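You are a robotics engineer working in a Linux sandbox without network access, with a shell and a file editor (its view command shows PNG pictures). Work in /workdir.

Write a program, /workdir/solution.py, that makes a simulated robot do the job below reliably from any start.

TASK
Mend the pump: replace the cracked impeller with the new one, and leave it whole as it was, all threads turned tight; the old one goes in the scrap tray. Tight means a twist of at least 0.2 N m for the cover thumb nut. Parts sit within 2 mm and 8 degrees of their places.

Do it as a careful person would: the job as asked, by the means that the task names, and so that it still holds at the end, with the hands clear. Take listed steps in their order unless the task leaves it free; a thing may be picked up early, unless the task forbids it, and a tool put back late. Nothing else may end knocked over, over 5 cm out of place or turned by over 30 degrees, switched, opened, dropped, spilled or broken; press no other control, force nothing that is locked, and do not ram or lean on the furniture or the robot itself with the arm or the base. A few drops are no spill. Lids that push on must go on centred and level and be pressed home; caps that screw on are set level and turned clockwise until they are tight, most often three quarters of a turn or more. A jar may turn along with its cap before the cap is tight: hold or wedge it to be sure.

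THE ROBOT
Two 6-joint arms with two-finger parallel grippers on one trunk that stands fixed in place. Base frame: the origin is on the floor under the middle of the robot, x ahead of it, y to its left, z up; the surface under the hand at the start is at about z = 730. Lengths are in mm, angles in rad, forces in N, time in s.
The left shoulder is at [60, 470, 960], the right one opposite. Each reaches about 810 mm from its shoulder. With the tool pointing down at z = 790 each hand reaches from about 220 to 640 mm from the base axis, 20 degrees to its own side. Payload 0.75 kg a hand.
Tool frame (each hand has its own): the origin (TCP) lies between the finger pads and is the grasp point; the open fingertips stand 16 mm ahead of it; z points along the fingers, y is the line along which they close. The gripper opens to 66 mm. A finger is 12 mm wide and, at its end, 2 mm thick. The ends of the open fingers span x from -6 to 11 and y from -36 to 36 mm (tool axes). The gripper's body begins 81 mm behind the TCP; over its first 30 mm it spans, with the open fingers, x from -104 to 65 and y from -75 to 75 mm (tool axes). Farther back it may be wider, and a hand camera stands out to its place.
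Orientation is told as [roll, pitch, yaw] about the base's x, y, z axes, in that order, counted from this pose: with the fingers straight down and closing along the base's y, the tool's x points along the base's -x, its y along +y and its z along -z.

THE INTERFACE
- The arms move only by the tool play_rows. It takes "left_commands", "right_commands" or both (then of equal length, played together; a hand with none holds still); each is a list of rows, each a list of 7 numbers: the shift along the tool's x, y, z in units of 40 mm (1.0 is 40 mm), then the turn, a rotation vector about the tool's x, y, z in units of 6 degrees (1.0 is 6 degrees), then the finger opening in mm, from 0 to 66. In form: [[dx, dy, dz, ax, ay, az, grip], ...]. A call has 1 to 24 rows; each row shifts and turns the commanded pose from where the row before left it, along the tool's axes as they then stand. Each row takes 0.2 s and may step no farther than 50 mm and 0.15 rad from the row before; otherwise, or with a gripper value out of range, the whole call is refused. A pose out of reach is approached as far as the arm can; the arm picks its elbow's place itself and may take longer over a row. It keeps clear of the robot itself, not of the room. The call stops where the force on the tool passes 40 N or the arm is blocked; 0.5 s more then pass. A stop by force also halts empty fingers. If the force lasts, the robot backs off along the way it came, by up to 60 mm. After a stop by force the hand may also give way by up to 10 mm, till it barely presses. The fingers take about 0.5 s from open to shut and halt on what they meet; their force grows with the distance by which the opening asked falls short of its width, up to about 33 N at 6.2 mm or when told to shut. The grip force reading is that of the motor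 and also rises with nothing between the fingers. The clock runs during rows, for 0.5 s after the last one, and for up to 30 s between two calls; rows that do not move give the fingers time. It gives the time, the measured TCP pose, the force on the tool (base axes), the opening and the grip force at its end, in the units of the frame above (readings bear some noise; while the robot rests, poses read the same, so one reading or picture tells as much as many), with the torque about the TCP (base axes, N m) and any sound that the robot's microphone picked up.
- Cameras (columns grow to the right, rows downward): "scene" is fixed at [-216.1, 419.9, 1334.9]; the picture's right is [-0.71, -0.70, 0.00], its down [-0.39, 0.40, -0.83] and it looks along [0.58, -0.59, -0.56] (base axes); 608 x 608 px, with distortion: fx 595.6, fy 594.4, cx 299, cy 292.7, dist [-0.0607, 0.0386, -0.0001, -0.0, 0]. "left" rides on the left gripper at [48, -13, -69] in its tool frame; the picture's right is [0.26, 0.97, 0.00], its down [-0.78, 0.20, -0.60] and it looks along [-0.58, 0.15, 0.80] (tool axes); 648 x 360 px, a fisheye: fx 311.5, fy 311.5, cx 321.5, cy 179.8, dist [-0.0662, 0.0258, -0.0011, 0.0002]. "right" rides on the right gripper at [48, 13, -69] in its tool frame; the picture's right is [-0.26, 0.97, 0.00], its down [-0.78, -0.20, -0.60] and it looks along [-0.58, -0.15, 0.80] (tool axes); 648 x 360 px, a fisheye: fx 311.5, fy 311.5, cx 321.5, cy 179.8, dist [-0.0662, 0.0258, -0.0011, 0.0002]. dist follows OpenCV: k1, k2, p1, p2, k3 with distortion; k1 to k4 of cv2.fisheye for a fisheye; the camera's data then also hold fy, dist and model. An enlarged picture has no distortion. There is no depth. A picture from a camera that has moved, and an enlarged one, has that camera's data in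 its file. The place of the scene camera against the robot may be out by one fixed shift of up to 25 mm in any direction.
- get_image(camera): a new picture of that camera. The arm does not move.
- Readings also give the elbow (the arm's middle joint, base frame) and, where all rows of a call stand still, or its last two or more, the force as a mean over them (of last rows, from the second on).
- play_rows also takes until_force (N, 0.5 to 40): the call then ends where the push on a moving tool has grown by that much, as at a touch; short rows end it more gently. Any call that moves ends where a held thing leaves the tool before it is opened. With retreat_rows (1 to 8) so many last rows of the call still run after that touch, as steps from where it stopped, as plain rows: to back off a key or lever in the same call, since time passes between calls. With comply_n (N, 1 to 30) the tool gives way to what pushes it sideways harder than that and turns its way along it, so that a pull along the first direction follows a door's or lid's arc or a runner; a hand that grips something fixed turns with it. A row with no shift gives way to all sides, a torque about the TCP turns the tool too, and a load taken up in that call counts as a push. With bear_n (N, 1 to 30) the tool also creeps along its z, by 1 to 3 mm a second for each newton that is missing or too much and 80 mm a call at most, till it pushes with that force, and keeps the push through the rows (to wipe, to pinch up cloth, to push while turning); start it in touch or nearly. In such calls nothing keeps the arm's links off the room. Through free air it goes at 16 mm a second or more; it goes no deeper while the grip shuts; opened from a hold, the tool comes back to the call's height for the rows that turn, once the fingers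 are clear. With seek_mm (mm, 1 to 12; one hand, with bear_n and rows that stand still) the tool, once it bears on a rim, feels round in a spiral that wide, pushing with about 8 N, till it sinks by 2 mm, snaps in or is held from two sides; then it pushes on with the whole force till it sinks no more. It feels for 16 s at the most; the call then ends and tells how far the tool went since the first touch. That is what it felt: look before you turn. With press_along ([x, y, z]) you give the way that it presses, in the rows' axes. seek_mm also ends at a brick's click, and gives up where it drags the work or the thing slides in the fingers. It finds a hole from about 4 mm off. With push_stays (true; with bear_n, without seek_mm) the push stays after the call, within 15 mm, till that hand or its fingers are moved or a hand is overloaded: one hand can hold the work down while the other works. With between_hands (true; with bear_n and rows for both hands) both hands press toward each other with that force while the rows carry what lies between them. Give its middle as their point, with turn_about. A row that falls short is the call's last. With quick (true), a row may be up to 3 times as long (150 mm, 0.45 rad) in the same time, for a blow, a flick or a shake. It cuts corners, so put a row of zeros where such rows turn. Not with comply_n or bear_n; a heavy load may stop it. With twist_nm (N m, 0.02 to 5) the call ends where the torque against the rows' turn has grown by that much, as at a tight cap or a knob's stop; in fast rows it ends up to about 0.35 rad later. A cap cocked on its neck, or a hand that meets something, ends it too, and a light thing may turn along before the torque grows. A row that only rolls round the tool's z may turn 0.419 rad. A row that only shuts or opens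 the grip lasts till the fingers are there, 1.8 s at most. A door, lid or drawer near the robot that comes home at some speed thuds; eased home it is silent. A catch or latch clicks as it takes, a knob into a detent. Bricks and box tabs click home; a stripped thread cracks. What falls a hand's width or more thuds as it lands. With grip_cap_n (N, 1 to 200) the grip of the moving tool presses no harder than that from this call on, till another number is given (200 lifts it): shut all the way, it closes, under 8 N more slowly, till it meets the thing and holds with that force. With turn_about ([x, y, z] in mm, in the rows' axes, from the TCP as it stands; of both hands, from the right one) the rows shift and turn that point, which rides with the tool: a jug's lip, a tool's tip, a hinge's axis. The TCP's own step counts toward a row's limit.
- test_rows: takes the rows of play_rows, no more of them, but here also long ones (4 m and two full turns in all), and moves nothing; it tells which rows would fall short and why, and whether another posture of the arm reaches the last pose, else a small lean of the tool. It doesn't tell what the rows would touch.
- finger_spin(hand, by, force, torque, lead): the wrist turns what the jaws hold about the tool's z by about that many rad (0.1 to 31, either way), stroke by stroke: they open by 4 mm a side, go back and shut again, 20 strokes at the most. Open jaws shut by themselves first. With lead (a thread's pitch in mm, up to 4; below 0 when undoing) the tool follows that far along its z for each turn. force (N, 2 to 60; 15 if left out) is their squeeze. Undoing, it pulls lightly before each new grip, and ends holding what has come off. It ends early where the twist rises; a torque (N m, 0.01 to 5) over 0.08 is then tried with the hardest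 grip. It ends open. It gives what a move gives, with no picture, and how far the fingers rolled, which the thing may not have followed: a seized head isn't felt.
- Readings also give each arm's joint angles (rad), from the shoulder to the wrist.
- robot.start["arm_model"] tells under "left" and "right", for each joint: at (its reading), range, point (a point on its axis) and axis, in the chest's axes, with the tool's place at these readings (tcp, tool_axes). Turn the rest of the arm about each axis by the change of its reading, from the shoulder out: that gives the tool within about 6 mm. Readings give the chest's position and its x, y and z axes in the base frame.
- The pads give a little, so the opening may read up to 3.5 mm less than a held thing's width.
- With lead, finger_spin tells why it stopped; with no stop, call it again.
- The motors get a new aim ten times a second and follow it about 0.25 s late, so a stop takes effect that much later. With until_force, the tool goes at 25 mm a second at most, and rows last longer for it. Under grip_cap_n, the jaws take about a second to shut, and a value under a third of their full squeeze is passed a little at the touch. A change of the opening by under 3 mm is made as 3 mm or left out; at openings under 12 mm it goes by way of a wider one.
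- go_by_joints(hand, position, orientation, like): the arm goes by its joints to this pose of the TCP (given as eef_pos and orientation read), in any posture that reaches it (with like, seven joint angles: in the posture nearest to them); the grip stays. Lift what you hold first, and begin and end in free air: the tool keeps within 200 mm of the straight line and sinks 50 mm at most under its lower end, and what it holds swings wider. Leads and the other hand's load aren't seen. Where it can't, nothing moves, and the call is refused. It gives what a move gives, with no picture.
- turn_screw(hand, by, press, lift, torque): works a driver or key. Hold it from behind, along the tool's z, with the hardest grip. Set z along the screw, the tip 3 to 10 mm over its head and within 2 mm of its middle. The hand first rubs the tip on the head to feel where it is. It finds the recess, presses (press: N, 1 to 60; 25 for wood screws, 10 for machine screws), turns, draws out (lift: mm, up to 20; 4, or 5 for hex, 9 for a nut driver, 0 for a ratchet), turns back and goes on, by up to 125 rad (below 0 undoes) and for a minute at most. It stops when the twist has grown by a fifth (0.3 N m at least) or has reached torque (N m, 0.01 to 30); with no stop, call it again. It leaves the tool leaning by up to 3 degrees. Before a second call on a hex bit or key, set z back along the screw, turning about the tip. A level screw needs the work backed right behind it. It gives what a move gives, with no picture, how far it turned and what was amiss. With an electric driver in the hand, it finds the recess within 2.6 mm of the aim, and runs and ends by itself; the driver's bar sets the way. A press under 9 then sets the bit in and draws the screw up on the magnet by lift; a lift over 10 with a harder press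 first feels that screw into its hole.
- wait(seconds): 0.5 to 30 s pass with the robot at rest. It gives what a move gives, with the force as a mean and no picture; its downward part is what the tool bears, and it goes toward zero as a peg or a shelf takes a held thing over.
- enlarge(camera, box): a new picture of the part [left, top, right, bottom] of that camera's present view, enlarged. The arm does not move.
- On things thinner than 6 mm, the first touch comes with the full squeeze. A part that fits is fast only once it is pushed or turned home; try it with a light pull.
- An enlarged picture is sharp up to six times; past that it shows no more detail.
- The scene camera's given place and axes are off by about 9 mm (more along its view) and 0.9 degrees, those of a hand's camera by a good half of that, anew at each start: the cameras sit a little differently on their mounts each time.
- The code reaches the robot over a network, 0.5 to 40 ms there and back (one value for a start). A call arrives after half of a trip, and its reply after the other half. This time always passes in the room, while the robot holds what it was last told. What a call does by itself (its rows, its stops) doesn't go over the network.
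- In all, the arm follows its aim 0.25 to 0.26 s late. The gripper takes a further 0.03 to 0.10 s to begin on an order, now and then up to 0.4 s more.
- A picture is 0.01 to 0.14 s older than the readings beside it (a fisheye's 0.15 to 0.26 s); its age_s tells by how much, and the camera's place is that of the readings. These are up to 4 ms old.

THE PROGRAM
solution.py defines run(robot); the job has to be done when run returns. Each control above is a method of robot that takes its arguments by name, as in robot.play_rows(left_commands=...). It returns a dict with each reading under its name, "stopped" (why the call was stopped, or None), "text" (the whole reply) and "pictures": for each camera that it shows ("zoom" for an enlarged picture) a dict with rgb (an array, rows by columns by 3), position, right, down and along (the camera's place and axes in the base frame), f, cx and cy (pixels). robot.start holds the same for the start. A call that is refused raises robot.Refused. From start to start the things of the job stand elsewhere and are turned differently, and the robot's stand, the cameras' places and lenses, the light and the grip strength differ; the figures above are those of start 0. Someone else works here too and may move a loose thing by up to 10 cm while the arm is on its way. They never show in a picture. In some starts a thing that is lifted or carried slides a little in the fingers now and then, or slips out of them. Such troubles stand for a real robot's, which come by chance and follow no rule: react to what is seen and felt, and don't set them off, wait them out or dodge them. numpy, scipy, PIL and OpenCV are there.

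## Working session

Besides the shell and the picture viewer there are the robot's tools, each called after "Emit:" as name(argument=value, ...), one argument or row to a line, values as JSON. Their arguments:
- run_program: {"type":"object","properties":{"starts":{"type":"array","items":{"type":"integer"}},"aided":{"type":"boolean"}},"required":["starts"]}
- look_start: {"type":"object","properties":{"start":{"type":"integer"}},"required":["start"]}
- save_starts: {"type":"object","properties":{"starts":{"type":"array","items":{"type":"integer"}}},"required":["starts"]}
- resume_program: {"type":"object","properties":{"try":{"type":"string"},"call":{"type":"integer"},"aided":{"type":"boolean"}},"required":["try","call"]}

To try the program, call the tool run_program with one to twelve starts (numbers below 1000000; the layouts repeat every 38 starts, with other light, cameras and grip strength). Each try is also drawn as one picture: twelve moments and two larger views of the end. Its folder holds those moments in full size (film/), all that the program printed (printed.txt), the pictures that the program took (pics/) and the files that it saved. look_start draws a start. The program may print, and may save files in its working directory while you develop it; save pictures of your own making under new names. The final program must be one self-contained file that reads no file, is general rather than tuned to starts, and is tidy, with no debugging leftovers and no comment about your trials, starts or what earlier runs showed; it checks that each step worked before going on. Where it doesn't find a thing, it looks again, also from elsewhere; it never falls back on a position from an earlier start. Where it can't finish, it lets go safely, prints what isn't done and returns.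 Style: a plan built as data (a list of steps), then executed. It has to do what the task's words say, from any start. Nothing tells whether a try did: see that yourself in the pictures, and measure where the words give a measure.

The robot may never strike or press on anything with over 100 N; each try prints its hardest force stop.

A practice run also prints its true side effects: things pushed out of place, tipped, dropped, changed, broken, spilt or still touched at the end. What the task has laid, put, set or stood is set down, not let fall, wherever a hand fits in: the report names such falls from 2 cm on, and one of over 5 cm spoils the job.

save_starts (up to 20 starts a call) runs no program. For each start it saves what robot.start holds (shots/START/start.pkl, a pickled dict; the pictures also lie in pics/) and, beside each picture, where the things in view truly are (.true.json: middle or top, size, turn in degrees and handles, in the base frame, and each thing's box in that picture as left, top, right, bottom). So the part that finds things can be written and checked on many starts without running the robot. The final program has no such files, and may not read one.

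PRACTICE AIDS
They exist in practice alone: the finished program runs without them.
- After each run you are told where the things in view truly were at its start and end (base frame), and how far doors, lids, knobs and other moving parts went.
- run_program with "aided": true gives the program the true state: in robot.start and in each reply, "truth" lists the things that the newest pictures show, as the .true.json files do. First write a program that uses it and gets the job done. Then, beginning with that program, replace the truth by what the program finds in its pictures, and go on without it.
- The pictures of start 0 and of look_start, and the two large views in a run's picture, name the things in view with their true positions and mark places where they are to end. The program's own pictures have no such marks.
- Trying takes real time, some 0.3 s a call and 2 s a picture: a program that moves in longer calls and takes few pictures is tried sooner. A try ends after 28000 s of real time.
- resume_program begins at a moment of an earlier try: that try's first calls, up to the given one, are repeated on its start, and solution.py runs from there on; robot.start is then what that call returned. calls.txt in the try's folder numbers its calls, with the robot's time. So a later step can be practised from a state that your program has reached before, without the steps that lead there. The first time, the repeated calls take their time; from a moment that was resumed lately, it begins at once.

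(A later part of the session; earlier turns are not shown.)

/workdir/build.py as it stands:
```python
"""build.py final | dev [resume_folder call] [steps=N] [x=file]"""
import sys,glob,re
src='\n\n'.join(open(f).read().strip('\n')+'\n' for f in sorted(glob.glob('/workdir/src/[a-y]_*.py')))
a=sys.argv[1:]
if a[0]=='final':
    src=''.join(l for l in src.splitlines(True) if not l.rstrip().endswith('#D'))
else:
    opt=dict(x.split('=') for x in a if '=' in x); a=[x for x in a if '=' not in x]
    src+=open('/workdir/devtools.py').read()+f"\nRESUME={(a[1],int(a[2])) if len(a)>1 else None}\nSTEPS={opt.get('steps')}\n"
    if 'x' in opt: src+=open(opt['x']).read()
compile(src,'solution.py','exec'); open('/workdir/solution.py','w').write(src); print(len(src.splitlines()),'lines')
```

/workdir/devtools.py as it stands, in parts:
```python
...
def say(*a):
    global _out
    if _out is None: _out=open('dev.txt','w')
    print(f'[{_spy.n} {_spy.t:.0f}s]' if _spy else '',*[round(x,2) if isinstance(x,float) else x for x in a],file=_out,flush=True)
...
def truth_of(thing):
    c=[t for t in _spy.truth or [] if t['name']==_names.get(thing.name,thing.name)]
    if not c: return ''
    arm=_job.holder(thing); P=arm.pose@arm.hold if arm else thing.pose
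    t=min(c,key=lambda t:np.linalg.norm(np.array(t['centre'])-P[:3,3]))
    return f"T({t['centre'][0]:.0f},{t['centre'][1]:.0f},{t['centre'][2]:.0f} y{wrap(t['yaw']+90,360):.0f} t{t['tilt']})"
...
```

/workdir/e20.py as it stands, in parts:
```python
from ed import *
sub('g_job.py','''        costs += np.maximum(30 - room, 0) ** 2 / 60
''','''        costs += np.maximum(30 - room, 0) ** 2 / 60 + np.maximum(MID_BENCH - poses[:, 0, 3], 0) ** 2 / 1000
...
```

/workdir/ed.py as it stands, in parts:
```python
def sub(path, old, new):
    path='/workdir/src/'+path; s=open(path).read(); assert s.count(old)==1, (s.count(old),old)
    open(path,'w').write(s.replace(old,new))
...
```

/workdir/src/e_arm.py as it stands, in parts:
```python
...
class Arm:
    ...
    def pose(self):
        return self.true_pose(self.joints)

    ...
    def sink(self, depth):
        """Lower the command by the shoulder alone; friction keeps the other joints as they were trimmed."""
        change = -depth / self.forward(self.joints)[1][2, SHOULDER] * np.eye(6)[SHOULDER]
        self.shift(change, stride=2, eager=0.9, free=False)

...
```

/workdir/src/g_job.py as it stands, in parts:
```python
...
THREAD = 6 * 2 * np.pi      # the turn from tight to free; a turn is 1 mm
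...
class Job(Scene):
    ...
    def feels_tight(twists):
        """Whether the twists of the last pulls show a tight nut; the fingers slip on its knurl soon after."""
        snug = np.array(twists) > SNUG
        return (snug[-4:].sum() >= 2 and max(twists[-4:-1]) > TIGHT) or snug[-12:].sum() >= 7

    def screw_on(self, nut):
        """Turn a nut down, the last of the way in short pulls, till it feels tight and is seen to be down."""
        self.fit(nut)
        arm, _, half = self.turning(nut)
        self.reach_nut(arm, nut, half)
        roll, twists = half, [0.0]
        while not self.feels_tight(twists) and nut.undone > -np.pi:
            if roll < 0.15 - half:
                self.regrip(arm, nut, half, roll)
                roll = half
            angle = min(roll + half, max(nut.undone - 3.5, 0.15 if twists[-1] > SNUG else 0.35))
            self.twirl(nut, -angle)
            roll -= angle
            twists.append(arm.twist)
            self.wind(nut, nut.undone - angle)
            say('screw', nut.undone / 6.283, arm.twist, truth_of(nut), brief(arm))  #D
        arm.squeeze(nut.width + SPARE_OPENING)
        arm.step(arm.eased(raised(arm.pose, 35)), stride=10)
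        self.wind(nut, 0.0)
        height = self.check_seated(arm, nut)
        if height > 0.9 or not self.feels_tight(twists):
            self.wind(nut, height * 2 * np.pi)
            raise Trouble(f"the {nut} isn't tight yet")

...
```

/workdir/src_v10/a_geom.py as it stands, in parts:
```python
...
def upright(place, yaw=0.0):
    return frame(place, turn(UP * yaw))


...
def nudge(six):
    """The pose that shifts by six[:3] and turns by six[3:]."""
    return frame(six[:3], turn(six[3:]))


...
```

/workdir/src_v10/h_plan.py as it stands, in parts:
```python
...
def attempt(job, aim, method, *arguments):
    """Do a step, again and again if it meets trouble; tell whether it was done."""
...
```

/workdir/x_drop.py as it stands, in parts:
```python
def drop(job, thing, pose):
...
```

```bash
cd /workdir; awk -F'[][ ]' '$2>=190 && $2<=258' runs/043_start81/dev.txt | grep -v " no " | cut -c1-200; awk -F'[][ ]' '$2>=62 && $2<=80' runs/043_start88/dev.txt | cut -c1-190
```

```text
[192 323s] l pump OK 0.88/582 arm [-0.2  0.2  0.1  0.  -0.1  0. ]  
[196 328s]    settled 3 [-0.51  0.43  0.06] [-0.25 -0.09 -0.28]
[197 329s] grip cracked impeller F=[-1.0, 1.8, 1.9] M=[0.13, 0.09, 0.01] open=16.5 ff=33.0 lag=[-0. -1. -1. -2. -1. -3.]
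[199 334s] STOP stopped in row 5 (left hand): the held thing left the tool; the commanded pose is now the measured one
[199 334s] TROUBLE put the cracked impeller in the scrap tray stopped in row 5 (left hand): the held thing left the tool; the commanded pose is now the measured one
[206 347s] r pump OK 0.96/667 arm [-0.8 -0.2 -0.4 -0.  -0.1  0.1]  
[206 347s] r spot cracked impeller [452.  -2. 782.] OK 0.75/139 arm [ 0.  0. -0.  0. -0.  0.] (450.5,-3.8,788.4 y-0.9 t0.5) 
[206 347s] r spot cracked impeller [452.  -2. 796.] OK 0.75/138 arm [ 0.  0. -0.  0. -0.  0.] (450.6,-3.7,788.0 y-0.8 t0.5) 
[206 347s] r spot cracked impeller [442. -10. 810.] OK 0.69/140 arm [ 0.  0. -0.  0. -0.  0.] (450.1,-4.1,789.6 y-0.8 t0.7) 
[209 357s] r pump OK 0.95/650 arm [-0.2  0.2 -0.3 -0.1 -0.  -0. ]  
[209 357s] r spot cracked impeller [450.  -4. 788.] OK 0.75/136 arm [ 0.  0. -0.  0. -0.  0.] (450.8,-3.8,787.8 y-0.8 t0.4) 
[209 357s] r spot cracked impeller [452.  -2. 782.] OK 0.73/135 arm [-0. -0.  0. -0.  0. -0.] (451.1,-3.5,786.8 y-0.8 t0.3) 
[209 357s] r spot cracked impeller [452.  -2. 796.] OK 0.73/136 arm [ 0.  0. -0.  0. -0.  0.] (450.5,-4.0,788.8 y-0.8 t0.5) 
[209 357s] r spot cracked impeller [379. -13. 755.] OK 0.71/82 arm [-0. -0. -0. -0.  0. -0.] (396.2,-11.0,755.4 y-0.9 t90.0) 
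[209 357s] choose cracked impeller 16.17 ('left', '(441.3,147.3,734.0 y-0.0 t0.0)', 'leans', array([0.36, 0.36]))
[213 371s] l pump OK 0.95/383 arm [ 0.1 -0.1 -0.1 -0.  -0.1  0. ]  
[213 371s] l spot cracked impeller [449. -18. 847.] OK 0.60/234 arm [ 0.  0. -0.  0. -0. -0.] (456.6,-16.9,838.0 y153.1 t133.7) 
[213 371s] choose cracked impeller 14.55 ('left', '(441.3,147.3,734.0 y-15.0 t0.0)', 'leans', array([0.24, 0.36]))
[216 381s] l pump OK 0.91/476 arm [-0.1 -0.1  0.1  0.  -0.1 -0. ]  
[216 381s] l resight cracked impeller OK 0.62/193 arm [-0.  0. -0.  0.  0. -0.] (451.4,-1.7,786.5 y-0.5 t0.8) 
[216 381s] l spot cracked impeller [452.  -2. 782.] OK 0.64/192 arm [-0. -0. -0.  0.  0. -0.] (451.6,-1.7,786.1 y-0.4 t0.9) 
[216 381s] l spot cracked impeller [452.  -2. 796.] OK 0.63/195 arm [-0. -0. -0.  0.  0. -0.] (451.7,-1.8,785.8 y-0.4 t0.9) 
[216 381s] l spot cracked impeller [ 411. -164.  767.] OK 0.71/138 arm [ 0.  0. -0.  0. -0.  0.] (423.7,-163.2,767.4 y90.8 t136.9) 
[216 381s] choose cracked impeller 16.23 ('left', '(441.3,147.3,734.0 y-0.0 t0.0)', 'leans', array([0.25, 0.24]))
[219 392s] l pump OK 0.96/436 arm [ 0.   0.1  0.1 -0.1 -0.   0.1]  
[219 392s] l resight cracked impeller OK 0.59/151 arm [-0.  0. -0.  0.  0. -0.] (451.9,-1.6,785.1 y-0.4 t1.3) 
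[219 392s] l spot cracked impeller [452.  -2. 782.] OK 0.58/152 arm [ 0.  0.  0.  0. -0.  0.] (452.0,-1.7,784.8 y-0.4 t1.2) 
[222 403s] l pump OK 0.97/498 arm [-0.3  0.2  0.2  0.  -0.1  0.1]  
[224 413s]    settled 1 [ 0.38 -0.24  0.85] [ 0.07 -0.04  0.34]
[225 414s] grip cracked impeller F=[-6.6, 8.8, -0.5] M=[-0.1, -0.18, -0.01] open=16.3 ff=33.3 lag=[ 1.  5. -9.  0.  7. -1.]
[229 420s] l hold cracked impeller 0.81/202 waist [ 2.3  0.1 11. ] change [ 0.1 -1.7 -0.2] (450.5,0.0,830.7 y-0.3 t0.8)  open 16.7
[229 420s] l pump OK 0.91/329 arm [0.  0.2 0.3 0.1 0.  0.1]  
[229 420s] choose cracked impeller 1.82 ('left', '(441.3,147.3,734.0 y-15.0 t0.0)', 'leans', array([0.21, 0.21]))
[233 424s] l hold cracked impeller 0.82/165 waist [ 2.4  0.  10.7] change [-0.1 -0.2 -0. ] (343.8,70.9,854.7 y4.4 t11.1)  open 16.7
[233 424s] l pump OK 0.79/169 arm [-0.1 -0.  -0.2 -0.  -0.1 -0. ]  
[233 424s] l resight scrap tray OK 0.98/134 arm [ 0.1 -0.   0.1 -0.  -0.  -0. ] (441.8,147.4,730.0 y-0.4 t0.1) 
[233 424s] choose cracked impeller 1.74 ('left', '(441.8,147.4,734.0 y-15.4 t0.1)', 'leans', array([0.2, 0.2]))
[237 429s] l hold cracked impeller 0.85/202 waist [ 2.3  0.  10.8] change [-0.   0.1  0.1] (443.8,144.5,763.9 y-15.3 t0.4)  open 16.7
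[237 429s] l pump OK 0.73/112 arm [ 1.1  0.3  0.3 -0.2  0.2  0. ]  
[237 429s] l still scrap tray OK 0.91/133 arm [-0.1 -0.  -0.5 -0.   0.1 -0. ] (442.1,149.7,729.8 y-0.1 t0.1) 
[239 432s] down cracked impeller 0.37 F=[-0.1, 0.3, 7.3] M=[0.26, 0.22, -0.09] open=16.7 ff=33.0 lag=[-2. 17.  3. -6.  6.  7.]
[243 436s] l pump OK 0.71/159 arm [ 0.5  0.2 -0.2 -0.1  0.  -0.1]  
[243 436s] l resight cracked impeller OK 0.86/263 arm [ 0.   0.   0.1  0.  -0.  -0. ] (444.5,146.0,734.0 y-15.3 t0.0) 
[243 436s] DONE put the cracked impeller in the scrap tray cpu 62.47
[243 436s] choose new impeller 18.56 ('right', '(452.5,-2.3,782.0 y-0.0 t0.0)', 'leans', array([0.24, 0.24]))
[249 446s] r pump OK 0.83/215 arm [ 0.7  0.2 -0.3  0.1  0.1 -0. ]  
[249 446s] r resight new impeller OK 0.88/221 arm [ 0.1  0.   0.3  0.  -0.1  0. ] (412.8,-134.8,730.1 y18.5 t0.1) 
[252 448s] r pump OK 0.77/200 arm [ 0.4  0.1 -0.2 -0.1  0.  -0. ]  
[252 448s] r resight new impeller OK 0.90/258 arm [-0.   0.   0.3 -0.  -0.1  0. ] (412.6,-135.4,730.2 y18.5 t0.1) 
[62 123s] pull 11.85  F=[4.6, -4.6, -3.3] M=[0.07, 0.19, 0.01] open=24.1 ff=32.5 lag=[  1. -29.   2.   6.  -4.  -2.]
[65 126s] l hold left thumb nut 0.84/124 waist [-1.4  0.3 12.3] change [ 0.1  0.7 -1.2] (351.0,195.9,852.1 y1.2 t0.8)  open 24.1
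[65 126s] l pump OK 0.90/229 arm [ 0.1  0.4  0.5  0.2 -0.1 -0.1]  
[65 126s] choose left thumb nut 6.97 ('left', '(403.2,24.4,730.0 y-30.0 t0.0)', 'leans', array([0.03, 0.03]))
[69 132s] l hold left thumb nut 0.83/113 waist [-0.5  0.1 18.2] change [ 1.2 10.9  1. ] (404.3,22.1,748.9 y-31.8 t10.9)  open 24.1
[69 132s] l pump OK 0.81/155 arm [ 0.7 -1.   1.3  0.1  0.2  0.1]  
[71 135s] down left thumb nut -2.85 F=[-8.2, 12.1, 1.6] M=[-0.17, -0.08, 0.01] open=24.1 ff=32.1 lag=[  6. -13.  23.   1. -13.   8.]
[75 139s] l pump OK 0.84/212 arm [ 1.4 -0.2 -2.   0.2  0.1 -0.1]  
[75 139s] l resight left thumb nut OK 0.75/132 arm [ 0.  -0.  -0.1  0.   0.  -0. ] (404.4,23.2,730.0 y-29.8 t0.0) 
[75 139s] DONE unscrew the left thumb nut and lay it aside cpu 11.45
[80 151s] l pump OK 0.79/393 arm [-1.2 -0.2 -0.4 -0.1  0.1 -0. ]  
```

View /workdir/runs/043_start88/fit0301.jpg

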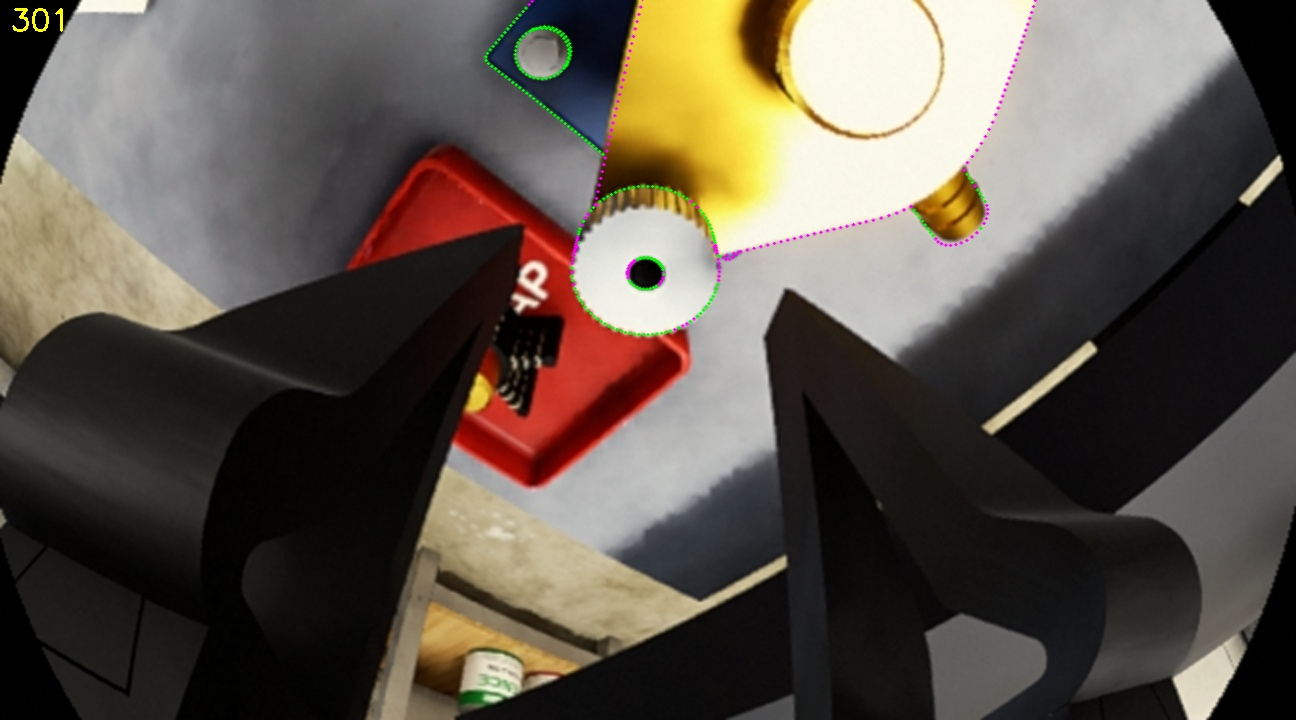

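```bash
cd /workdir; grep -h " pump no " runs/03[6-9]*/dev.txt runs/043*/dev.txt | awk '{split($6,a,"/"); if (a[2]>55) print}' | sort -k6 | cut -c1-100 | awk '{print}' | tail -50; grep -h " pump OK " runs/03[6-9]*/dev.txt runs/043*/dev.txt | wc -l
```

```text
[207 346s] r pump no 0.25/789 arm [ 0.3 -0.  -0.1 -0.1 -0.   0. ]  
[169 294s] l pump no 0.26/66 arm [-0.3 -0.2  0.9  0.1  0.  -0. ]  
[204 342s] r pump no 0.26/821 arm [ 0.  -0.  -0.2 -0.1  0.1 -0.1]  
[175 301s] l pump no 0.38/65 arm [-0.1 -0.5  1.   0.2 -0.  -0. ]  
[405 611s] l pump no 0.39/80 arm [-0.  -0.1  0.3  0.2  0.   0. ]  
[431 642s] l pump no 0.40/151 arm [ 0.2 -0.2  0.2  0.   0.  -0. ]  
[276 433s] l pump no 0.46/117 arm [ 0.1  0.1  0.2  0.   0.  -0. ]  
[164 285s] r pump no 0.46/302 arm [ 0.9  0.  -0.4  0.2  0.1  0. ]  
[170 292s] r pump no 0.49/370 arm [ 0.6 -0.1 -0.   0.3  0.2 -0. ]  
[90 178s] r pump no 0.53/80 arm [ 0.1  0.2  0.3 -0.   0.1 -0. ]  
[367 559s] r pump no 0.54/146 arm [ 0.7 -0.3  0.3  0.1  0.1  0. ]  
[299 460s] l pump no 0.56/197 arm [-0.1 -0.3  0.3  0.1 -0.  -0. ]  
[301 462s] l pump no 0.56/300 arm [ 0.3  0.   0.1  0.1 -0.1 -0. ]  
[161 284s] r pump no 0.57/102 arm [ 0.1 -0.1 -0.1  0.  -0.  -0. ]  
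[70 132s] l pump no 0.58/100 arm [ 1.   2.1  0.9 -0.   0.2 -0.1]  
1425
```

```bash
cd /workdir; for d in runs/03[6-9]* runs/043*; do echo -n "$d: "; grep -E "\] screw |seated .* nut" $d/dev.txt | awk '/\] screw /{v=$4; t=$5; n++} /seated/{if(n) printf "%s(%s) ", v, t; n=0}'; echo; done; awk -F'[][ ]' '$2>=400 && $2<=445' runs/043_start111/dev.txt | grep -E "grip|screw|clear|settled|lower" | cut -c1-170
```

```text
runs/036_start16: -0.27(0.44) -0.38(0.37) 
runs/036_start30: 
runs/036_start35: -0.1(0.41) -0.14(0.43) 
runs/037_start24: -0.19(0.46) -0.1(0.43) 
runs/037_start27: -0.13(0.45) -0.1(0.42) 
runs/037_start30: 
runs/037_start37: -0.3(0.38) -0.14(0.37) 
runs/038_start30: -0.19(0.48) 
runs/039_start10: -0.1(0.45) -0.36(0.41) 
runs/039_start15: -0.1(0.39) -0.05(0.35) 
runs/039_start18: -0.33(0.32) 
runs/039_start21: -0.24(0.56) -0.1(0.3) 
runs/039_start26: -0.1(0.44) -0.14(0.44) 
runs/039_start28: -0.19(0.23) -0.1(0.43) 
runs/039_start32: -0.14(0.4) -0.3(0.42) 
runs/039_start33: -0.14(0.42) -0.16(0.44) 
runs/043_start105: -0.16(0.28) -0.33(0.45) 
runs/043_start111: -0.19(0.55) -0.5(0.05) -0.54(0.05) -0.51(0.05) -0.48(0.32) 
runs/043_start76: -0.29(0.55) -0.38(0.21) 
runs/043_start81: -0.1(0.48) -0.3(0.55) 
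runs/043_start83: -0.14(0.31) -0.5(0.06) -0.09(0.25) 
runs/043_start84: -0.14(0.46) -0.1(0.46) 
runs/043_start88: -0.54(0.05) -0.44(0.46) -0.36(0.4) 
runs/043_start99: -0.33(0.44) -0.27(0.55) 
[401 620s]   lower [-0.36  0.08  5.22  0.07 -0.   -0.2 ]  F=[2.1, -4.6, 14.9] M=[0.23, 0.29, -0.02] open=24.3 ff=33.2 lag=[  2.  12.  11.   6. -12.   2.]
[412 634s]    settled 0 [ 0.14 -0.31  0.91] [ 0.41 -0.18 -0.1 ]
[413 636s] grip right thumb nut F=[-4.4, 5.6, 0.1] M=[-0.11, -0.15, -0.03] open=24.8 ff=32.8 lag=[  2. -12.  -3.   5.   2.  -1.]
[414 639s] screw 5.11 0.05  F=[2.7, -3.6, 1.0] M=[0.15, 0.17, 0.05] open=24.8 ff=32.4 lag=[ -2. -13.   1.   7.  -2. -19.]
[415 640s] clearance 6.05
[417 645s]    settled 1 [-0.19  0.43 -0.96] [ 0.33  0.02 -0.64]
[418 646s] grip right thumb nut F=[-1.9, 4.7, -0.5] M=[-0.18, -0.08, 0.01] open=24.6 ff=33.4 lag=[  0. -13.  -3.   8.   5.  -5.]
[419 650s] screw 4.22 0.03  F=[-3.4, 5.0, 0.1] M=[-0.14, -0.09, 0.03] open=24.6 ff=32.8 lag=[ -0. -13.   3.   8.  -4. -16.]
[420 651s] clearance 8.71
[423 656s]    settled 2 [-0.41 -0.4   0.67] [ 0.19  0.12 -0.53]
[424 657s] grip right thumb nut F=[-2.7, 3.7, -0.3] M=[-0.15, -0.04, -0.02] open=24.3 ff=32.5 lag=[ -1. -11.  -4.   8.   3.  -6.]
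[425 661s] screw 3.33 -0.04  F=[-1.1, -0.9, -0.3] M=[-0.12, -0.25, -0.04] open=24.3 ff=33.4 lag=[ -1. -13.  -3.   5.   2. -13.]
[426 662s] clearance 5.0
[428 666s]    settled 1 [ 0.85 -0.72  0.65] [-0.   -0.05 -0.41]
[429 667s] grip right thumb nut F=[1.0, -2.0, 0.3] M=[0.07, 0.1, 0.05] open=24.6 ff=33.1 lag=[  0. -12.  -2.   9.   1. -10.]
[430 671s] screw 2.44 -0.01  F=[-1.7, 1.7, 0.3] M=[-0.17, -0.19, -0.01] open=24.6 ff=33.0 lag=[ -1. -13.  -3.   6.   4. -15.]
[431 672s] clearance 4.52
[432 675s]    settled 0 [ 0.66 -0.8   0.74] [ 0.04 -0.15 -0.12]
[433 676s] grip right thumb nut F=[-0.9, 0.9, -0.2] M=[0.12, -0.1, 0.03] open=24.6 ff=33.1 lag=[ -1. -11.  -5.   9.   3. -10.]
[434 680s] screw 1.54 0.01  F=[1.3, -2.5, 1.9] M=[-0.06, -0.03, 0.01] open=24.6 ff=33.6 lag=[ -2. -12.  -4.   8.   4. -24.]
[435 680s] clearance 4.1
[436 684s]    settled 0 [ 1.27 -0.76  1.53] [ 0.13 -0.24  0.09]
[437 685s] grip right thumb nut F=[3.4, -5.5, 2.3] M=[0.28, 0.03, 0.04] open=24.3 ff=33.1 lag=[  2. -11.  -3.   7.   3.  -4.]
[438 688s] screw 0.65 0.04  F=[1.3, -2.3, 0.1] M=[-0.07, -0.2, 0.04] open=24.3 ff=32.9 lag=[ -1. -13.  -3.   8.   5. -19.]
[439 689s] clearance 2.93
[441 694s]    settled 0 [ 1.1   0.17 -1.07] [ 0.45 -0.06  0.26]
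[442 695s] grip right thumb nut F=[4.9, -6.3, 0.5] M=[0.13, 0.08, 0.04] open=24.8 ff=32.8 lag=[  1. -11.  -4.   9.   5.  -8.]
[443 696s] screw 0.56 0.06  F=[1.9, -2.5, -0.3] M=[0.13, 0.08, 0.06] open=24.8 ff=32.5 lag=[  2. -11.  -6.   9.   8. -19.]
[444 697s] screw 0.5 0.03  F=[-1.3, 2.8, -0.6] M=[0.19, -0.01, 0.03] open=24.8 ff=32.9 lag=[  2. -11.  -5.  11.   8. -21.]
[445 698s] screw 0.45 0.07  F=[2.2, -1.1, 0.2] M=[0.1, -0.04, 0.07] open=24.8 ff=33.1 lag=[  2. -11.  -6.  10.  10. -18.]
```

```bash
cd /workdir; cat > e21.py <<'EOF'
from ed import *
sub('g_job.py','''        while not self.feels_tight(twists) and nut.undone > -np.pi:
''','''        while not self.feels_tight(twists) and nut.undone > -THREAD / 3:
''')
sub('g_job.py','''                roll = half
            angle =''','''                roll = half
            if nut.undone > THREAD - np.pi:
                arm.sink(4)     # a light push starts the thread
            angle =''')
EOF
python e21.py; python build.py dev; grep -h -E "clearance" runs/043*/dev.txt | awk '{print int($4)}' | sort -n | uniq -c; grep -h -E "\] pull" runs/043*/dev.txt | awk '{printf "%s ", $4}'; echo; grep -h -E "\] screw " runs/043*/dev.txt | awk '$5>0.15{printf "%s ", $5}'; echo; grep -h -E "\] stroke " runs/043*/dev.txt | awk '$4<1{printf "%s/%s ", $4,$5}'
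```

```text
1801 lines
      1 0
      2 1
      6 2
     18 3
     38 4
     74 5
     60 6
     35 7
     17 8
      7 9
      1 10
2.86 9.43 0.59 4.43 8.29 2.88 9.54 0.5 3.49 13.04 2.62 9.11 0.0 3.94 9.16 2.09 2.91 14.67 -1.28 0.63 7.59 0.3 1.61 3.8 11.27 0.41 3.89 11.35 0.4 4.26 8.85 -0.37 1.73 9.0 2.84 11.85 3.91 10.15 2.5 9.67 2.8 9.89 
0.23 0.21 0.48 0.28 0.24 0.22 0.42 0.45 0.18 0.33 0.19 0.55 0.2 0.45 0.32 0.26 0.28 0.41 0.55 0.24 0.18 0.42 0.21 0.25 0.33 0.48 0.34 0.17 0.55 0.2 0.43 0.31 0.32 0.43 0.25 0.2 0.43 0.46 0.22 0.28 0.33 0.46 0.3 0.4 0.46 0.22 0.22 0.57 0.4 0.29 0.16 0.39 0.44 0.29 0.4 0.55 
0.89/-0.02 0.89/-0.05 0.89/-0.04 0.89/-0.05 0.89/-0.03 0.89/-0.02 0.89/-0.04 0.89/-0.03 0.89/-0.02 0.89/-0.04 0.89/-0.04 0.22/-0.06 0.45/-0.06 0.67/-0.06 0.89/-0.07 0.89/-0.02 0.89/0.03 0.89/-0.03 0.89/-0.05 
```

```bash
cd /workdir; tail -n 25 x1.py x2.py x3.py x4.py x_tail3.py x_tail4.py | cut -c1-200; ls runs/043_start99/state* runs/043_start76/state*; grep DONE runs/043_start76/dev.txt
```

```text
==> x1.py <==

def drop(job, thing, pose):
    job.find(thing)
    if not job.holder(thing):
        job.fetch(thing, np.array([pose @ upright((0,0,0), yaw) for yaw in YAWS]))
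    arm = job.holder(thing)
    _, _, target = job.choose(thing, np.array([pose @ upright((0,0,0), yaw) for yaw in YAWS]), 0.0) or (0,0,pose)
    job.travel(arm, target @ inv(arm.hold))
    arm.squeeze(thing.width + 14, grip_cap_n=200)
    arm.note(job.robot.wait(seconds=1.0))
    arm.step(arm.eased(raised(arm.pose, 30)))
    thing.pose, arm.held, thing.lost, thing.handled = target, None, True, True
    job.recover()
    say('DROPPED', thing, pose_text(target))
def experiment(job):
    rng = np.random.default_rng(1)
    nut = job.nuts[0]; nut.handled = True
    for k in range(6):
        drop(job, nut, raised(job.seat_of(nut), rng.uniform(25, 45)) @ nudge(np.r_[rng.normal(0, 3, 2), 0, rng.normal(0, .08, 2), 0]))
        ok = attempt(job, 'take off', job.take_off, nut)
        say('RESULT', ok, truth_of(nut))
        if not ok: break

==> x2.py <==

def drop(job, thing, pose):
    job.find(thing)
    if not job.holder(thing):
        job.fetch(thing, np.array([pose @ upright((0,0,0), yaw) for yaw in YAWS]))
    arm = job.holder(thing)
    _, _, target = job.choose(thing, np.array([pose @ upright((0,0,0), yaw) for yaw in YAWS]), 0.0) or (0,0,pose)
    job.travel(arm, target @ inv(arm.hold))
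    arm.squeeze(thing.width + 14, grip_cap_n=200)
    arm.note(job.robot.wait(seconds=1.0))
    arm.step(arm.eased(raised(arm.pose, 30)))
    thing.pose, arm.held, thing.lost, thing.handled = target, None, True, True
    job.recover()
    say('DROPPED', thing, pose_text(target))
def experiment(job):
    rng = np.random.default_rng(2)
    nut = job.nuts[0]; nut.handled = True
    for k in range(6):
        place = job.pump.pose[:3, 3] + (rng.uniform(-130, -70), rng.uniform(-60, 120), 115)
        drop(job, nut, upright(place) @ nudge(np.r_[0, 0, 0, rng.normal(0, .15, 2), 0]))
        say('LIES', truth_of(nut), [(t['centre'], t['tilt']) for t in _spy.truth if 'nut' in t['name']])
        ok = attempt(job, 'lay aside', job.lay_aside, nut)
        say('RESULT', ok, truth_of(nut))
        if not ok: break

==> x3.py <==
    job.find(thing)
    if not job.holder(thing):
        job.fetch(thing, np.array([pose @ upright((0,0,0), yaw) for yaw in YAWS]))
    arm = job.holder(thing)
    _, _, target = job.choose(thing, np.array([pose @ upright((0,0,0), yaw) for yaw in YAWS]), 0.0) or (0,0,pose)
    job.travel(arm, target @ inv(arm.hold))
    arm.squeeze(thing.width + 14, grip_cap_n=200)
    arm.note(job.robot.wait(seconds=1.0))
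    arm.step(arm.eased(raised(arm.pose, 30)))
    thing.pose, arm.held, thing.lost, thing.handled = target, None, True, True
    job.recover()
    say('DROPPED', thing, pose_text(target))
def experiment(job):
    rng = np.random.default_rng(3)
    thing = job.cover
    for k in range(5):
        if k in (0, 3):
            pose = raised(job.seat_of(thing), rng.uniform(20, 40)) @ nudge(np.r_[rng.normal(0, 4 + 5 * k, 2), 0, rng.normal(0, .08, 2), 0])
        else:
            pose = upright(job.pump.pose[:3, 3] + (rng.uniform(-120, -50), rng.uniform(-100, 100), 115)) @ nudge(np.r_[0, 0, 0, rng.normal(0, .1, 2), 0])
        drop(job, thing, pose)
        say('LIES', truth_of(thing))
        ok = attempt(job, 'lay aside', job.lay_aside, thing)
        say('RESULT', ok, truth_of(thing))
        if not ok: break

==> x4.py <==
        job.fetch(thing, np.array([pose @ upright((0,0,0), yaw) for yaw in YAWS]))
    arm = job.holder(thing)
    _, _, target = job.choose(thing, np.array([pose @ upright((0,0,0), yaw) for yaw in YAWS]), 0.0) or (0,0,pose)
    job.travel(arm, target @ inv(arm.hold))
    arm.squeeze(thing.width + 14, grip_cap_n=200)
    arm.note(job.robot.wait(seconds=1.0))
    arm.step(arm.eased(raised(arm.pose, 30)))
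    thing.pose, arm.held, thing.lost, thing.handled = target, None, True, True
    job.recover()
    say('DROPPED', thing, pose_text(target))
def experiment(job):
    rng = np.random.default_rng(4)
    thing = job.old
    for k in range(6):
        if k in (0, 3):
            pose = raised(job.seat_of(thing), rng.uniform(35, 60)) @ nudge(np.r_[rng.normal(0, 3 + 3 * k, 2), 0, rng.normal(0, .08, 2), 0])
        elif k == 1:
            pose = upright(job.tray.pose[:3, 3] + (10, 5, 115)) @ nudge(np.r_[0, 0, 0, rng.normal(0, .1, 2), 0])
        else:
            pose = upright(job.pump.pose[:3, 3] + (rng.uniform(-120, -70), rng.uniform(-50, 50), 115)) @ nudge(np.r_[0, 0, 0, rng.normal(0, .1, 2), 0])
        drop(job, thing, pose)
        say('LIES', truth_of(thing))
        ok = attempt(job, 'scrap', job.scrap, thing)
        say('RESULT', ok, truth_of(thing))
        if not ok: break

==> x_tail3.py <==
def experiment(job):
    rng = np.random.default_rng(3)
    thing = job.cover
    for k in range(5):
        if k in (0, 3):
            pose = raised(job.seat_of(thing), rng.uniform(20, 40)) @ nudge(np.r_[rng.normal(0, 4 + 5 * k, 2), 0, rng.normal(0, .08, 2), 0])
        else:
            pose = upright(job.pump.pose[:3, 3] + (rng.uniform(-120, -50), rng.uniform(-100, 100), 115)) @ nudge(np.r_[0, 0, 0, rng.normal(0, .1, 2), 0])
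        drop(job, thing, pose)
        say('LIES', truth_of(thing))
        ok = attempt(job, 'lay aside', job.lay_aside, thing)
        say('RESULT', ok, truth_of(thing))
        if not ok: break

==> x_tail4.py <==
def experiment(job):
    rng = np.random.default_rng(4)
    thing = job.old
    for k in range(6):
        if k in (0, 3):
            pose = raised(job.seat_of(thing), rng.uniform(35, 60)) @ nudge(np.r_[rng.normal(0, 3 + 3 * k, 2), 0, rng.normal(0, .08, 2), 0])
        elif k == 1:
            pose = upright(job.tray.pose[:3, 3] + (10, 5, 115)) @ nudge(np.r_[0, 0, 0, rng.normal(0, .1, 2), 0])
        else:
            pose = upright(job.pump.pose[:3, 3] + (rng.uniform(-120, -70), rng.uniform(-50, 50), 115)) @ nudge(np.r_[0, 0, 0, rng.normal(0, .1, 2), 0])
        drop(job, thing, pose)
        say('LIES', truth_of(thing))
        ok = attempt(job, 'scrap', job.scrap, thing)
        say('RESULT', ok, truth_of(thing))
        if not ok: break
runs/043_start76/state145.pkl
runs/043_start76/state17.pkl
runs/043_start76/state170.pkl
runs/043_start76/state199.pkl
runs/043_start76/state236.pkl
runs/043_start76/state279.pkl
runs/043_start76/state375.pkl
runs/043_start76/state470.pkl
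runs/043_start76/state471.pkl
runs/043_start76/state76.pkl
runs/043_start99/state136.pkl
runs/043_start99/state163.pkl
runs/043_start99/state17.pkl
runs/043_start99/state190.pkl
runs/043_start99/state228.pkl
runs/043_start99/state266.pkl
runs/043_start99/state367.pkl
runs/043_start99/state460.pkl
runs/043_start99/state461.pkl
runs/043_start99/state75.pkl
[17 30s] DONE find the pump, the new impeller and the scrap tray cpu 9.25
[76 139s] DONE unscrew the left thumb nut and lay it aside cpu 10.8
[145 260s] DONE unscrew the right thumb nut and lay it aside cpu 14.5
[170 292s] DONE lay the cover aside cpu 15.78
[199 330s] DONE put the cracked impeller in the scrap tray cpu 17.15
[236 380s] DONE fit the new impeller cpu 18.45
[279 431s] DONE fit the cover cpu 20.37
[375 569s] DONE screw the left thumb nut on tight cpu 22.32
[470 703s] DONE screw the right thumb nut on tight cpu 24.65
[471 709s] DONE move the hands clear cpu 24.66
```

```bash
cd /workdir; cat x_drop.py > x7.py; cat >> x7.py <<'EOF'
def experiment(job):
    global TRIES
    TRIES = 4
    rng = np.random.default_rng(7)
    thing = job.new
    P = job.pump.pose[:3, 3]
    places = [P + (10, -110, 116), P + (5, -25, 116), P + (2, 2, 112), P + (-40, -130, 116), P + (0, -62, 116), P + (20, -150, 116)]
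    for k, place in enumerate(places):
        drop(job, thing, upright(place) @ nudge(np.r_[0, 0, 0, rng.normal(0, .15, 2), 0]))
        job.robot.get_image(camera='scene')
        say('LIES', truth_of(thing))
        ok = attempt(job, 'lay aside', job.lay_aside, thing)
        say('RESULT', ok, truth_of(thing))
        if not ok: break
EOF
python build.py dev 043_start76 199 x=x7.py
```

```text
1829 lines
```

Emit:
resume_program(
  try="043_start76",
  call=199,
  aided=true,
)

```text
start 76: the program ran to its end; ended at 1200 s after 357 calls; force stops 0; side effects: none; picture: runs/044_start76/film.png
truly, at the start (base frame, mm): new impeller middle [271.0, -202.0, 752.0], turned 128.0 degrees; pump cover middle [350.0, 45.0, 821.0], turned -90.0 degrees; cover thumb nut middle [350.0, 99.0, 822.0], turned -90.0 degrees; cover thumb nut middle [350.0, -9.0, 822.0], turned -90.0 degrees; pump scrap top [340.0, 195.0, 734.0], turned -90.0 degrees; scrap tray middle [340.0, 195.0, 741.0], turned -90.0 degrees; black lead boot middle [425.0, -381.0, 754.0], turned 0.0 degrees; leaflet middle [639.0, 18.0, 856.0], turned -82.0 degrees; black coil lead middle [540.0, -381.0, 752.0]; red lead boot middle [425.0, -443.0, 754.0], turned 0.0 degrees
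truly, at the end (base frame, mm): new impeller middle [190.0, -3.0, 755.0], turned 39.0 degrees; pump cover middle [362.0, -178.0, 741.0], turned -30.0 degrees; cover thumb nut middle [268.0, -45.0, 737.0], turned -105.0 degrees; cover thumb nut middle [375.0, -103.0, 737.0], turned 162.0 degrees; cracked impeller middle [339.0, 195.0, 756.0], turned -90.0 degrees; pump scrap top [340.0, 195.0, 734.0], turned -90.0 degrees; leaflet middle [640.0, 18.0, 856.0], turned -82.0 degrees; black lead boot middle [425.0, -381.0, 754.0], turned 0.0 degrees; black coil lead middle [540.0, -381.0, 752.0]; red lead boot middle [425.0, -443.0, 754.0], turned 0.0 degrees; red spark plug lead middle [558.0, -443.0, 750.0]; scrap tray middle [340.0, 195.0, 741.0], turned -90.0 degrees; red lead boot middle [425.0, -505.0, 754.0], turned 0.0 degrees; red spark plug lead middle [558.0, -505.0, 750.0]
Trying to lay aside: the new impeller can't be found.
Trying to lay aside: the new impeller can't be found.
Trying to lay aside: the new impeller can't be found.
Trying to lay aside: the new impeller can't be found.
The pump is mended.
```

```bash
cd /workdir; grep -E "DROPPED|LIES|RESULT|TROUBLE|choose|grip|hold|down|resight" runs/044_start76/dev.txt | sed -E 's/arm \[[^]]*\]//; s/F=.*open/open/; s/lag=.*//' | cut -c1-170 | head -100
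```

```text
[199 0s] choose new impeller 0.31 ('right', '(360.7,-62.3,846.0 y-30.0 t2.6)', 'leans', array([0.  , 0.04]))
[205 339s] r resight new impeller OK 0.89/254  (270.7,-200.8,730.0 y-22.1 t0.0) T(271,-202,752 y-142 t0)
[208 341s] r resight new impeller OK 0.94/269  (271.0,-200.3,730.1 y-22.1 t0.0) T(271,-202,752 y-142 t0)
[214 351s] grip new impeller open=16.0 ff=2.8 
[218 356s] r hold new impeller 0.83/200 waist [ 2.7 -0.3 11.9] change [ 0.3 -0.6  0.4] (271.8,-201.3,843.6 y-22.3 t0.4) T(272,-203,868 y-142 t0) open 16.0
[218 356s] choose new impeller 0.12 ('right', '(360.7,-62.3,846.0 y-15.0 t2.6)', 'leans', array([0.01, 0.05]))
[218 356s] choose new impeller 0.12 ('right', '(360.7,-62.3,846.0 y-15.0 t2.6)', 'leans', array([0.01, 0.05]))
[224 366s] DROPPED new impeller (360.7,-62.3,846.0 y-15.0 t2.6)
[225 366s] LIES T(335,-77,752 y-136 t0)
[231 378s] choose new impeller 8.0 ('right', '(330.7,-72.3,730.0 y-30.0 t0.0)', 'leans', array([0., 0.]))
[235 387s] r resight new impeller OK 0.87/248  (334.7,-75.6,730.0 y-15.7 t0.1) T(335,-77,752 y-136 t0)
[238 390s] r resight new impeller OK 0.88/260  (334.5,-76.2,730.2 y-15.7 t0.1) T(335,-77,752 y-136 t0)
[245 401s] grip new impeller open=15.6 ff=2.4 
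[249 405s] r hold new impeller 0.88/203 waist [ 3.2 -0.   9.7] change [ 0.2 -0.2  1. ] (330.3,-78.9,842.9 y-16.3 t0.8) T(330,-80,864 y-136 t1) open 15.6
[249 405s] choose new impeller 7.38 ('right', '(330.7,-72.3,730.0 y-30.0 t0.0)', 'leans', array([0.02, 0.01]))
[254 411s] r hold new impeller 0.88/211 waist [ 3.2 -0.1 10. ] change [-0.  -0.2 -0.1] (328.8,-73.3,754.8 y-29.8 t0.4) T(329,-75,776 y-150 t1) open 15.6
[256 414s] down new impeller -0.09 open=15.6 ff=2.3 
[260 418s] r resight new impeller OK 0.90/261  (329.7,-72.2,730.1 y-30.1 t0.0) T(330,-74,752 y-150 t0)
[260 418s] RESULT True T(330,-74,752 y-150 t0)
[260 418s] choose new impeller 2.97 ('right', '(355.7,22.7,846.0 y-44.8 t8.0)', 'leans', array([0.12, 0.15]))
[265 424s] r resight new impeller OK 0.83/257  (330.1,-72.5,730.1 y-30.3 t0.1) T(330,-74,752 y-150 t0)
[268 427s] r resight new impeller OK 0.89/287  (330.1,-72.8,730.2 y-30.2 t0.1) T(330,-74,752 y-150 t0)
[273 435s] grip new impeller open=16.4 ff=1.8 
[277 439s] r hold new impeller 0.84/139 waist [ 1.5 -0.4 11.6] change [0.4 0.  0.2] (329.2,-70.9,842.8 y-31.3 t0.7) T(329,-73,866 y-151 t1) open 16.4
[277 439s] choose new impeller 2.05 ('right', '(355.7,22.7,846.0 y-59.7 t8.0)', 'leans', array([0.11, 0.16]))
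[277 439s] choose new impeller 2.05 ('right', '(355.7,22.7,846.0 y-59.7 t8.0)', 'leans', array([0.11, 0.16]))
[284 450s] DROPPED new impeller (355.7,22.7,846.0 y-59.7 t8.0)
[285 450s] LIES T(442,236,752 y13 t0)
[292 468s] choose new impeller 19.55 ('left', '(315.7,-72.3,730.0 y150.0 t0.0)', 'leans', array([0.24, 0.24]))
[296 478s] l resight new impeller OK 0.74/266  (443.3,241.0,730.0 y-46.9 t0.0) T(442,236,752 y13 t0)
[299 481s] l resight new impeller OK 0.81/269  (443.2,241.2,730.0 y-46.8 t0.0) T(442,236,752 y13 t0)
[304 489s] grip new impeller open=16.0 ff=2.5 
[308 494s] l hold new impeller 0.86/217 waist [ 2.1 -0.  13.2] change [-0.2  0.1 -0.4] (444.4,241.8,844.5 y-47.0 t1.0) T(444,238,867 y13 t1) open 16.0
[308 494s] choose new impeller 16.26 ('left', '(315.7,-72.3,730.0 y150.0 t0.0)', 'leans', array([0.24, 0.24]))
[313 504s] l hold new impeller 0.84/202 waist [ 1.7  0.1 13.6] change [0.1 0.2 0.4] (316.0,-70.5,754.4 y149.4 t0.4) T(315,-74,778 y-151 t1) open 16.0
[315 507s] down new impeller -2.33 open=16.0 ff=3.4 
[319 511s] l resight new impeller OK 0.82/267  (315.3,-73.0,730.0 y149.8 t0.0) T(315,-74,752 y-150 t0)
[319 511s] RESULT True T(315,-74,752 y-150 t0)
[319 511s] choose new impeller 6.39 ('right', '(352.7,49.7,842.0 y179.7 t9.4)', 'leans', array([0.24, 0.23]))
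[325 521s] r resight new impeller OK 0.92/238  (314.7,-73.4,730.0 y149.9 t0.1) T(315,-74,752 y-150 t0)
[328 524s] r resight new impeller OK 0.91/272  (314.5,-73.5,730.0 y149.9 t0.0) T(315,-74,752 y-150 t0)
[334 534s] grip new impeller open=15.2 ff=3.2 
[338 538s] r hold new impeller 0.82/189 waist [ 3.8 -0.1 11.7] change [ 0.5 -0.3  0.1] (313.6,-73.9,845.1 y150.0 t0.5) T(314,-75,867 y-150 t0) open 15.2
[338 538s] choose new impeller 4.05 ('right', '(352.7,49.7,842.0 y164.9 t9.4)', 'leans', array([0.24, 0.26]))
[338 538s] choose new impeller 4.05 ('right', '(352.7,49.7,842.0 y164.9 t9.4)', 'leans', array([0.24, 0.26]))
[345 549s] DROPPED new impeller (352.7,49.7,842.0 y164.9 t9.4)
[346 549s] LIES T(189,-3,756 y129 t90)
[399 708s] TROUBLE lay aside the new impeller can't be found
[450 860s] TROUBLE lay aside the new impeller can't be found
[506 1042s] TROUBLE lay aside the new impeller can't be found
[556 1200s] TROUBLE lay aside the new impeller can't be found
[556 1200s] RESULT False T(190,-3,755 y129 t90)
```

```bash
cd /workdir; ls runs | tail -5; tail -c 300 solution.py; ls runs/044_start76 | head -20; ls runs/044_start76/pics | head -100 | tr '\n' ' '
```

```text
043_start83
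043_start84
043_start88
043_start99
044_start76
       drop(job, thing, upright(place) @ nudge(np.r_[0, 0, 0, rng.normal(0, .15, 2), 0]))
        job.robot.get_image(camera='scene')
        say('LIES', truth_of(thing))
        ok = attempt(job, 'lay aside', job.lay_aside, thing)
        say('RESULT', ok, truth_of(thing))
        if not ok: break
calls.txt
dev.txt
film
film.png
fit0205.jpg
fit0208.jpg
fit0218.jpg
fit0228.jpg
fit0231.jpg
fit0235.jpg
fit0238.jpg
fit0249.jpg
fit0254.jpg
fit0260.jpg
fit0265.jpg
fit0268.jpg
fit0277.jpg
fit0289.jpg
fit0292.jpg
fit0296.jpg
237_left.json 237_left.png 244_right.json 244_right.png 247_right.json 247_right.png 258_right.json 258_right.png 265_scene.json 265_scene.png 268_right.json 268_right.png 271_right.json 271_right.png 276_right.json 276_right.png 279_right.json 279_right.png 290_right.json 290_right.png 296_right.json 296_right.png 302_right.json 302_right.png 307_right.json 307_right.png 310_right.json 310_right.png 320_right.json 320_right.png 328_scene.json 328_scene.png 332_left.json 332_left.png 335_left.json 335_left.png 340_left.json 340_left.png 343_left.json 343_left.png 352_left.json 352_left.png 358_left.json 358_left.png 364_left.json 364_left.png 370_right.json 370_right.png 373_right.json 373_right.png 384_right.json 384_right.png 392_scene.json 392_scene.png 396_left.json 396_left.png 400_right.json 400_right.png 405_left.json 405_left.png 408_left.json 408_left.png 411_left.json 411_left.png 415_left.json 415_left.png 418_left.json 418_left.png 422_right.json 422_right.png 426_left.json 426_left.png 431_right.json 431_right.png 434_right.json 434_right.png 438_left.json 438_left.png 442_left.json 442_left.png 446_right.json 446_right.png 449_right.json 449_right.png 456_left.json 456_left.png 459_left.json 459_left.png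 462_left.json 462_left.png 465_left.json 465_left.png 469_left.json 469_left.png 472_left.json 472_left.png 475_left.json 475_left.png 478_left.json 478_left.png 
```

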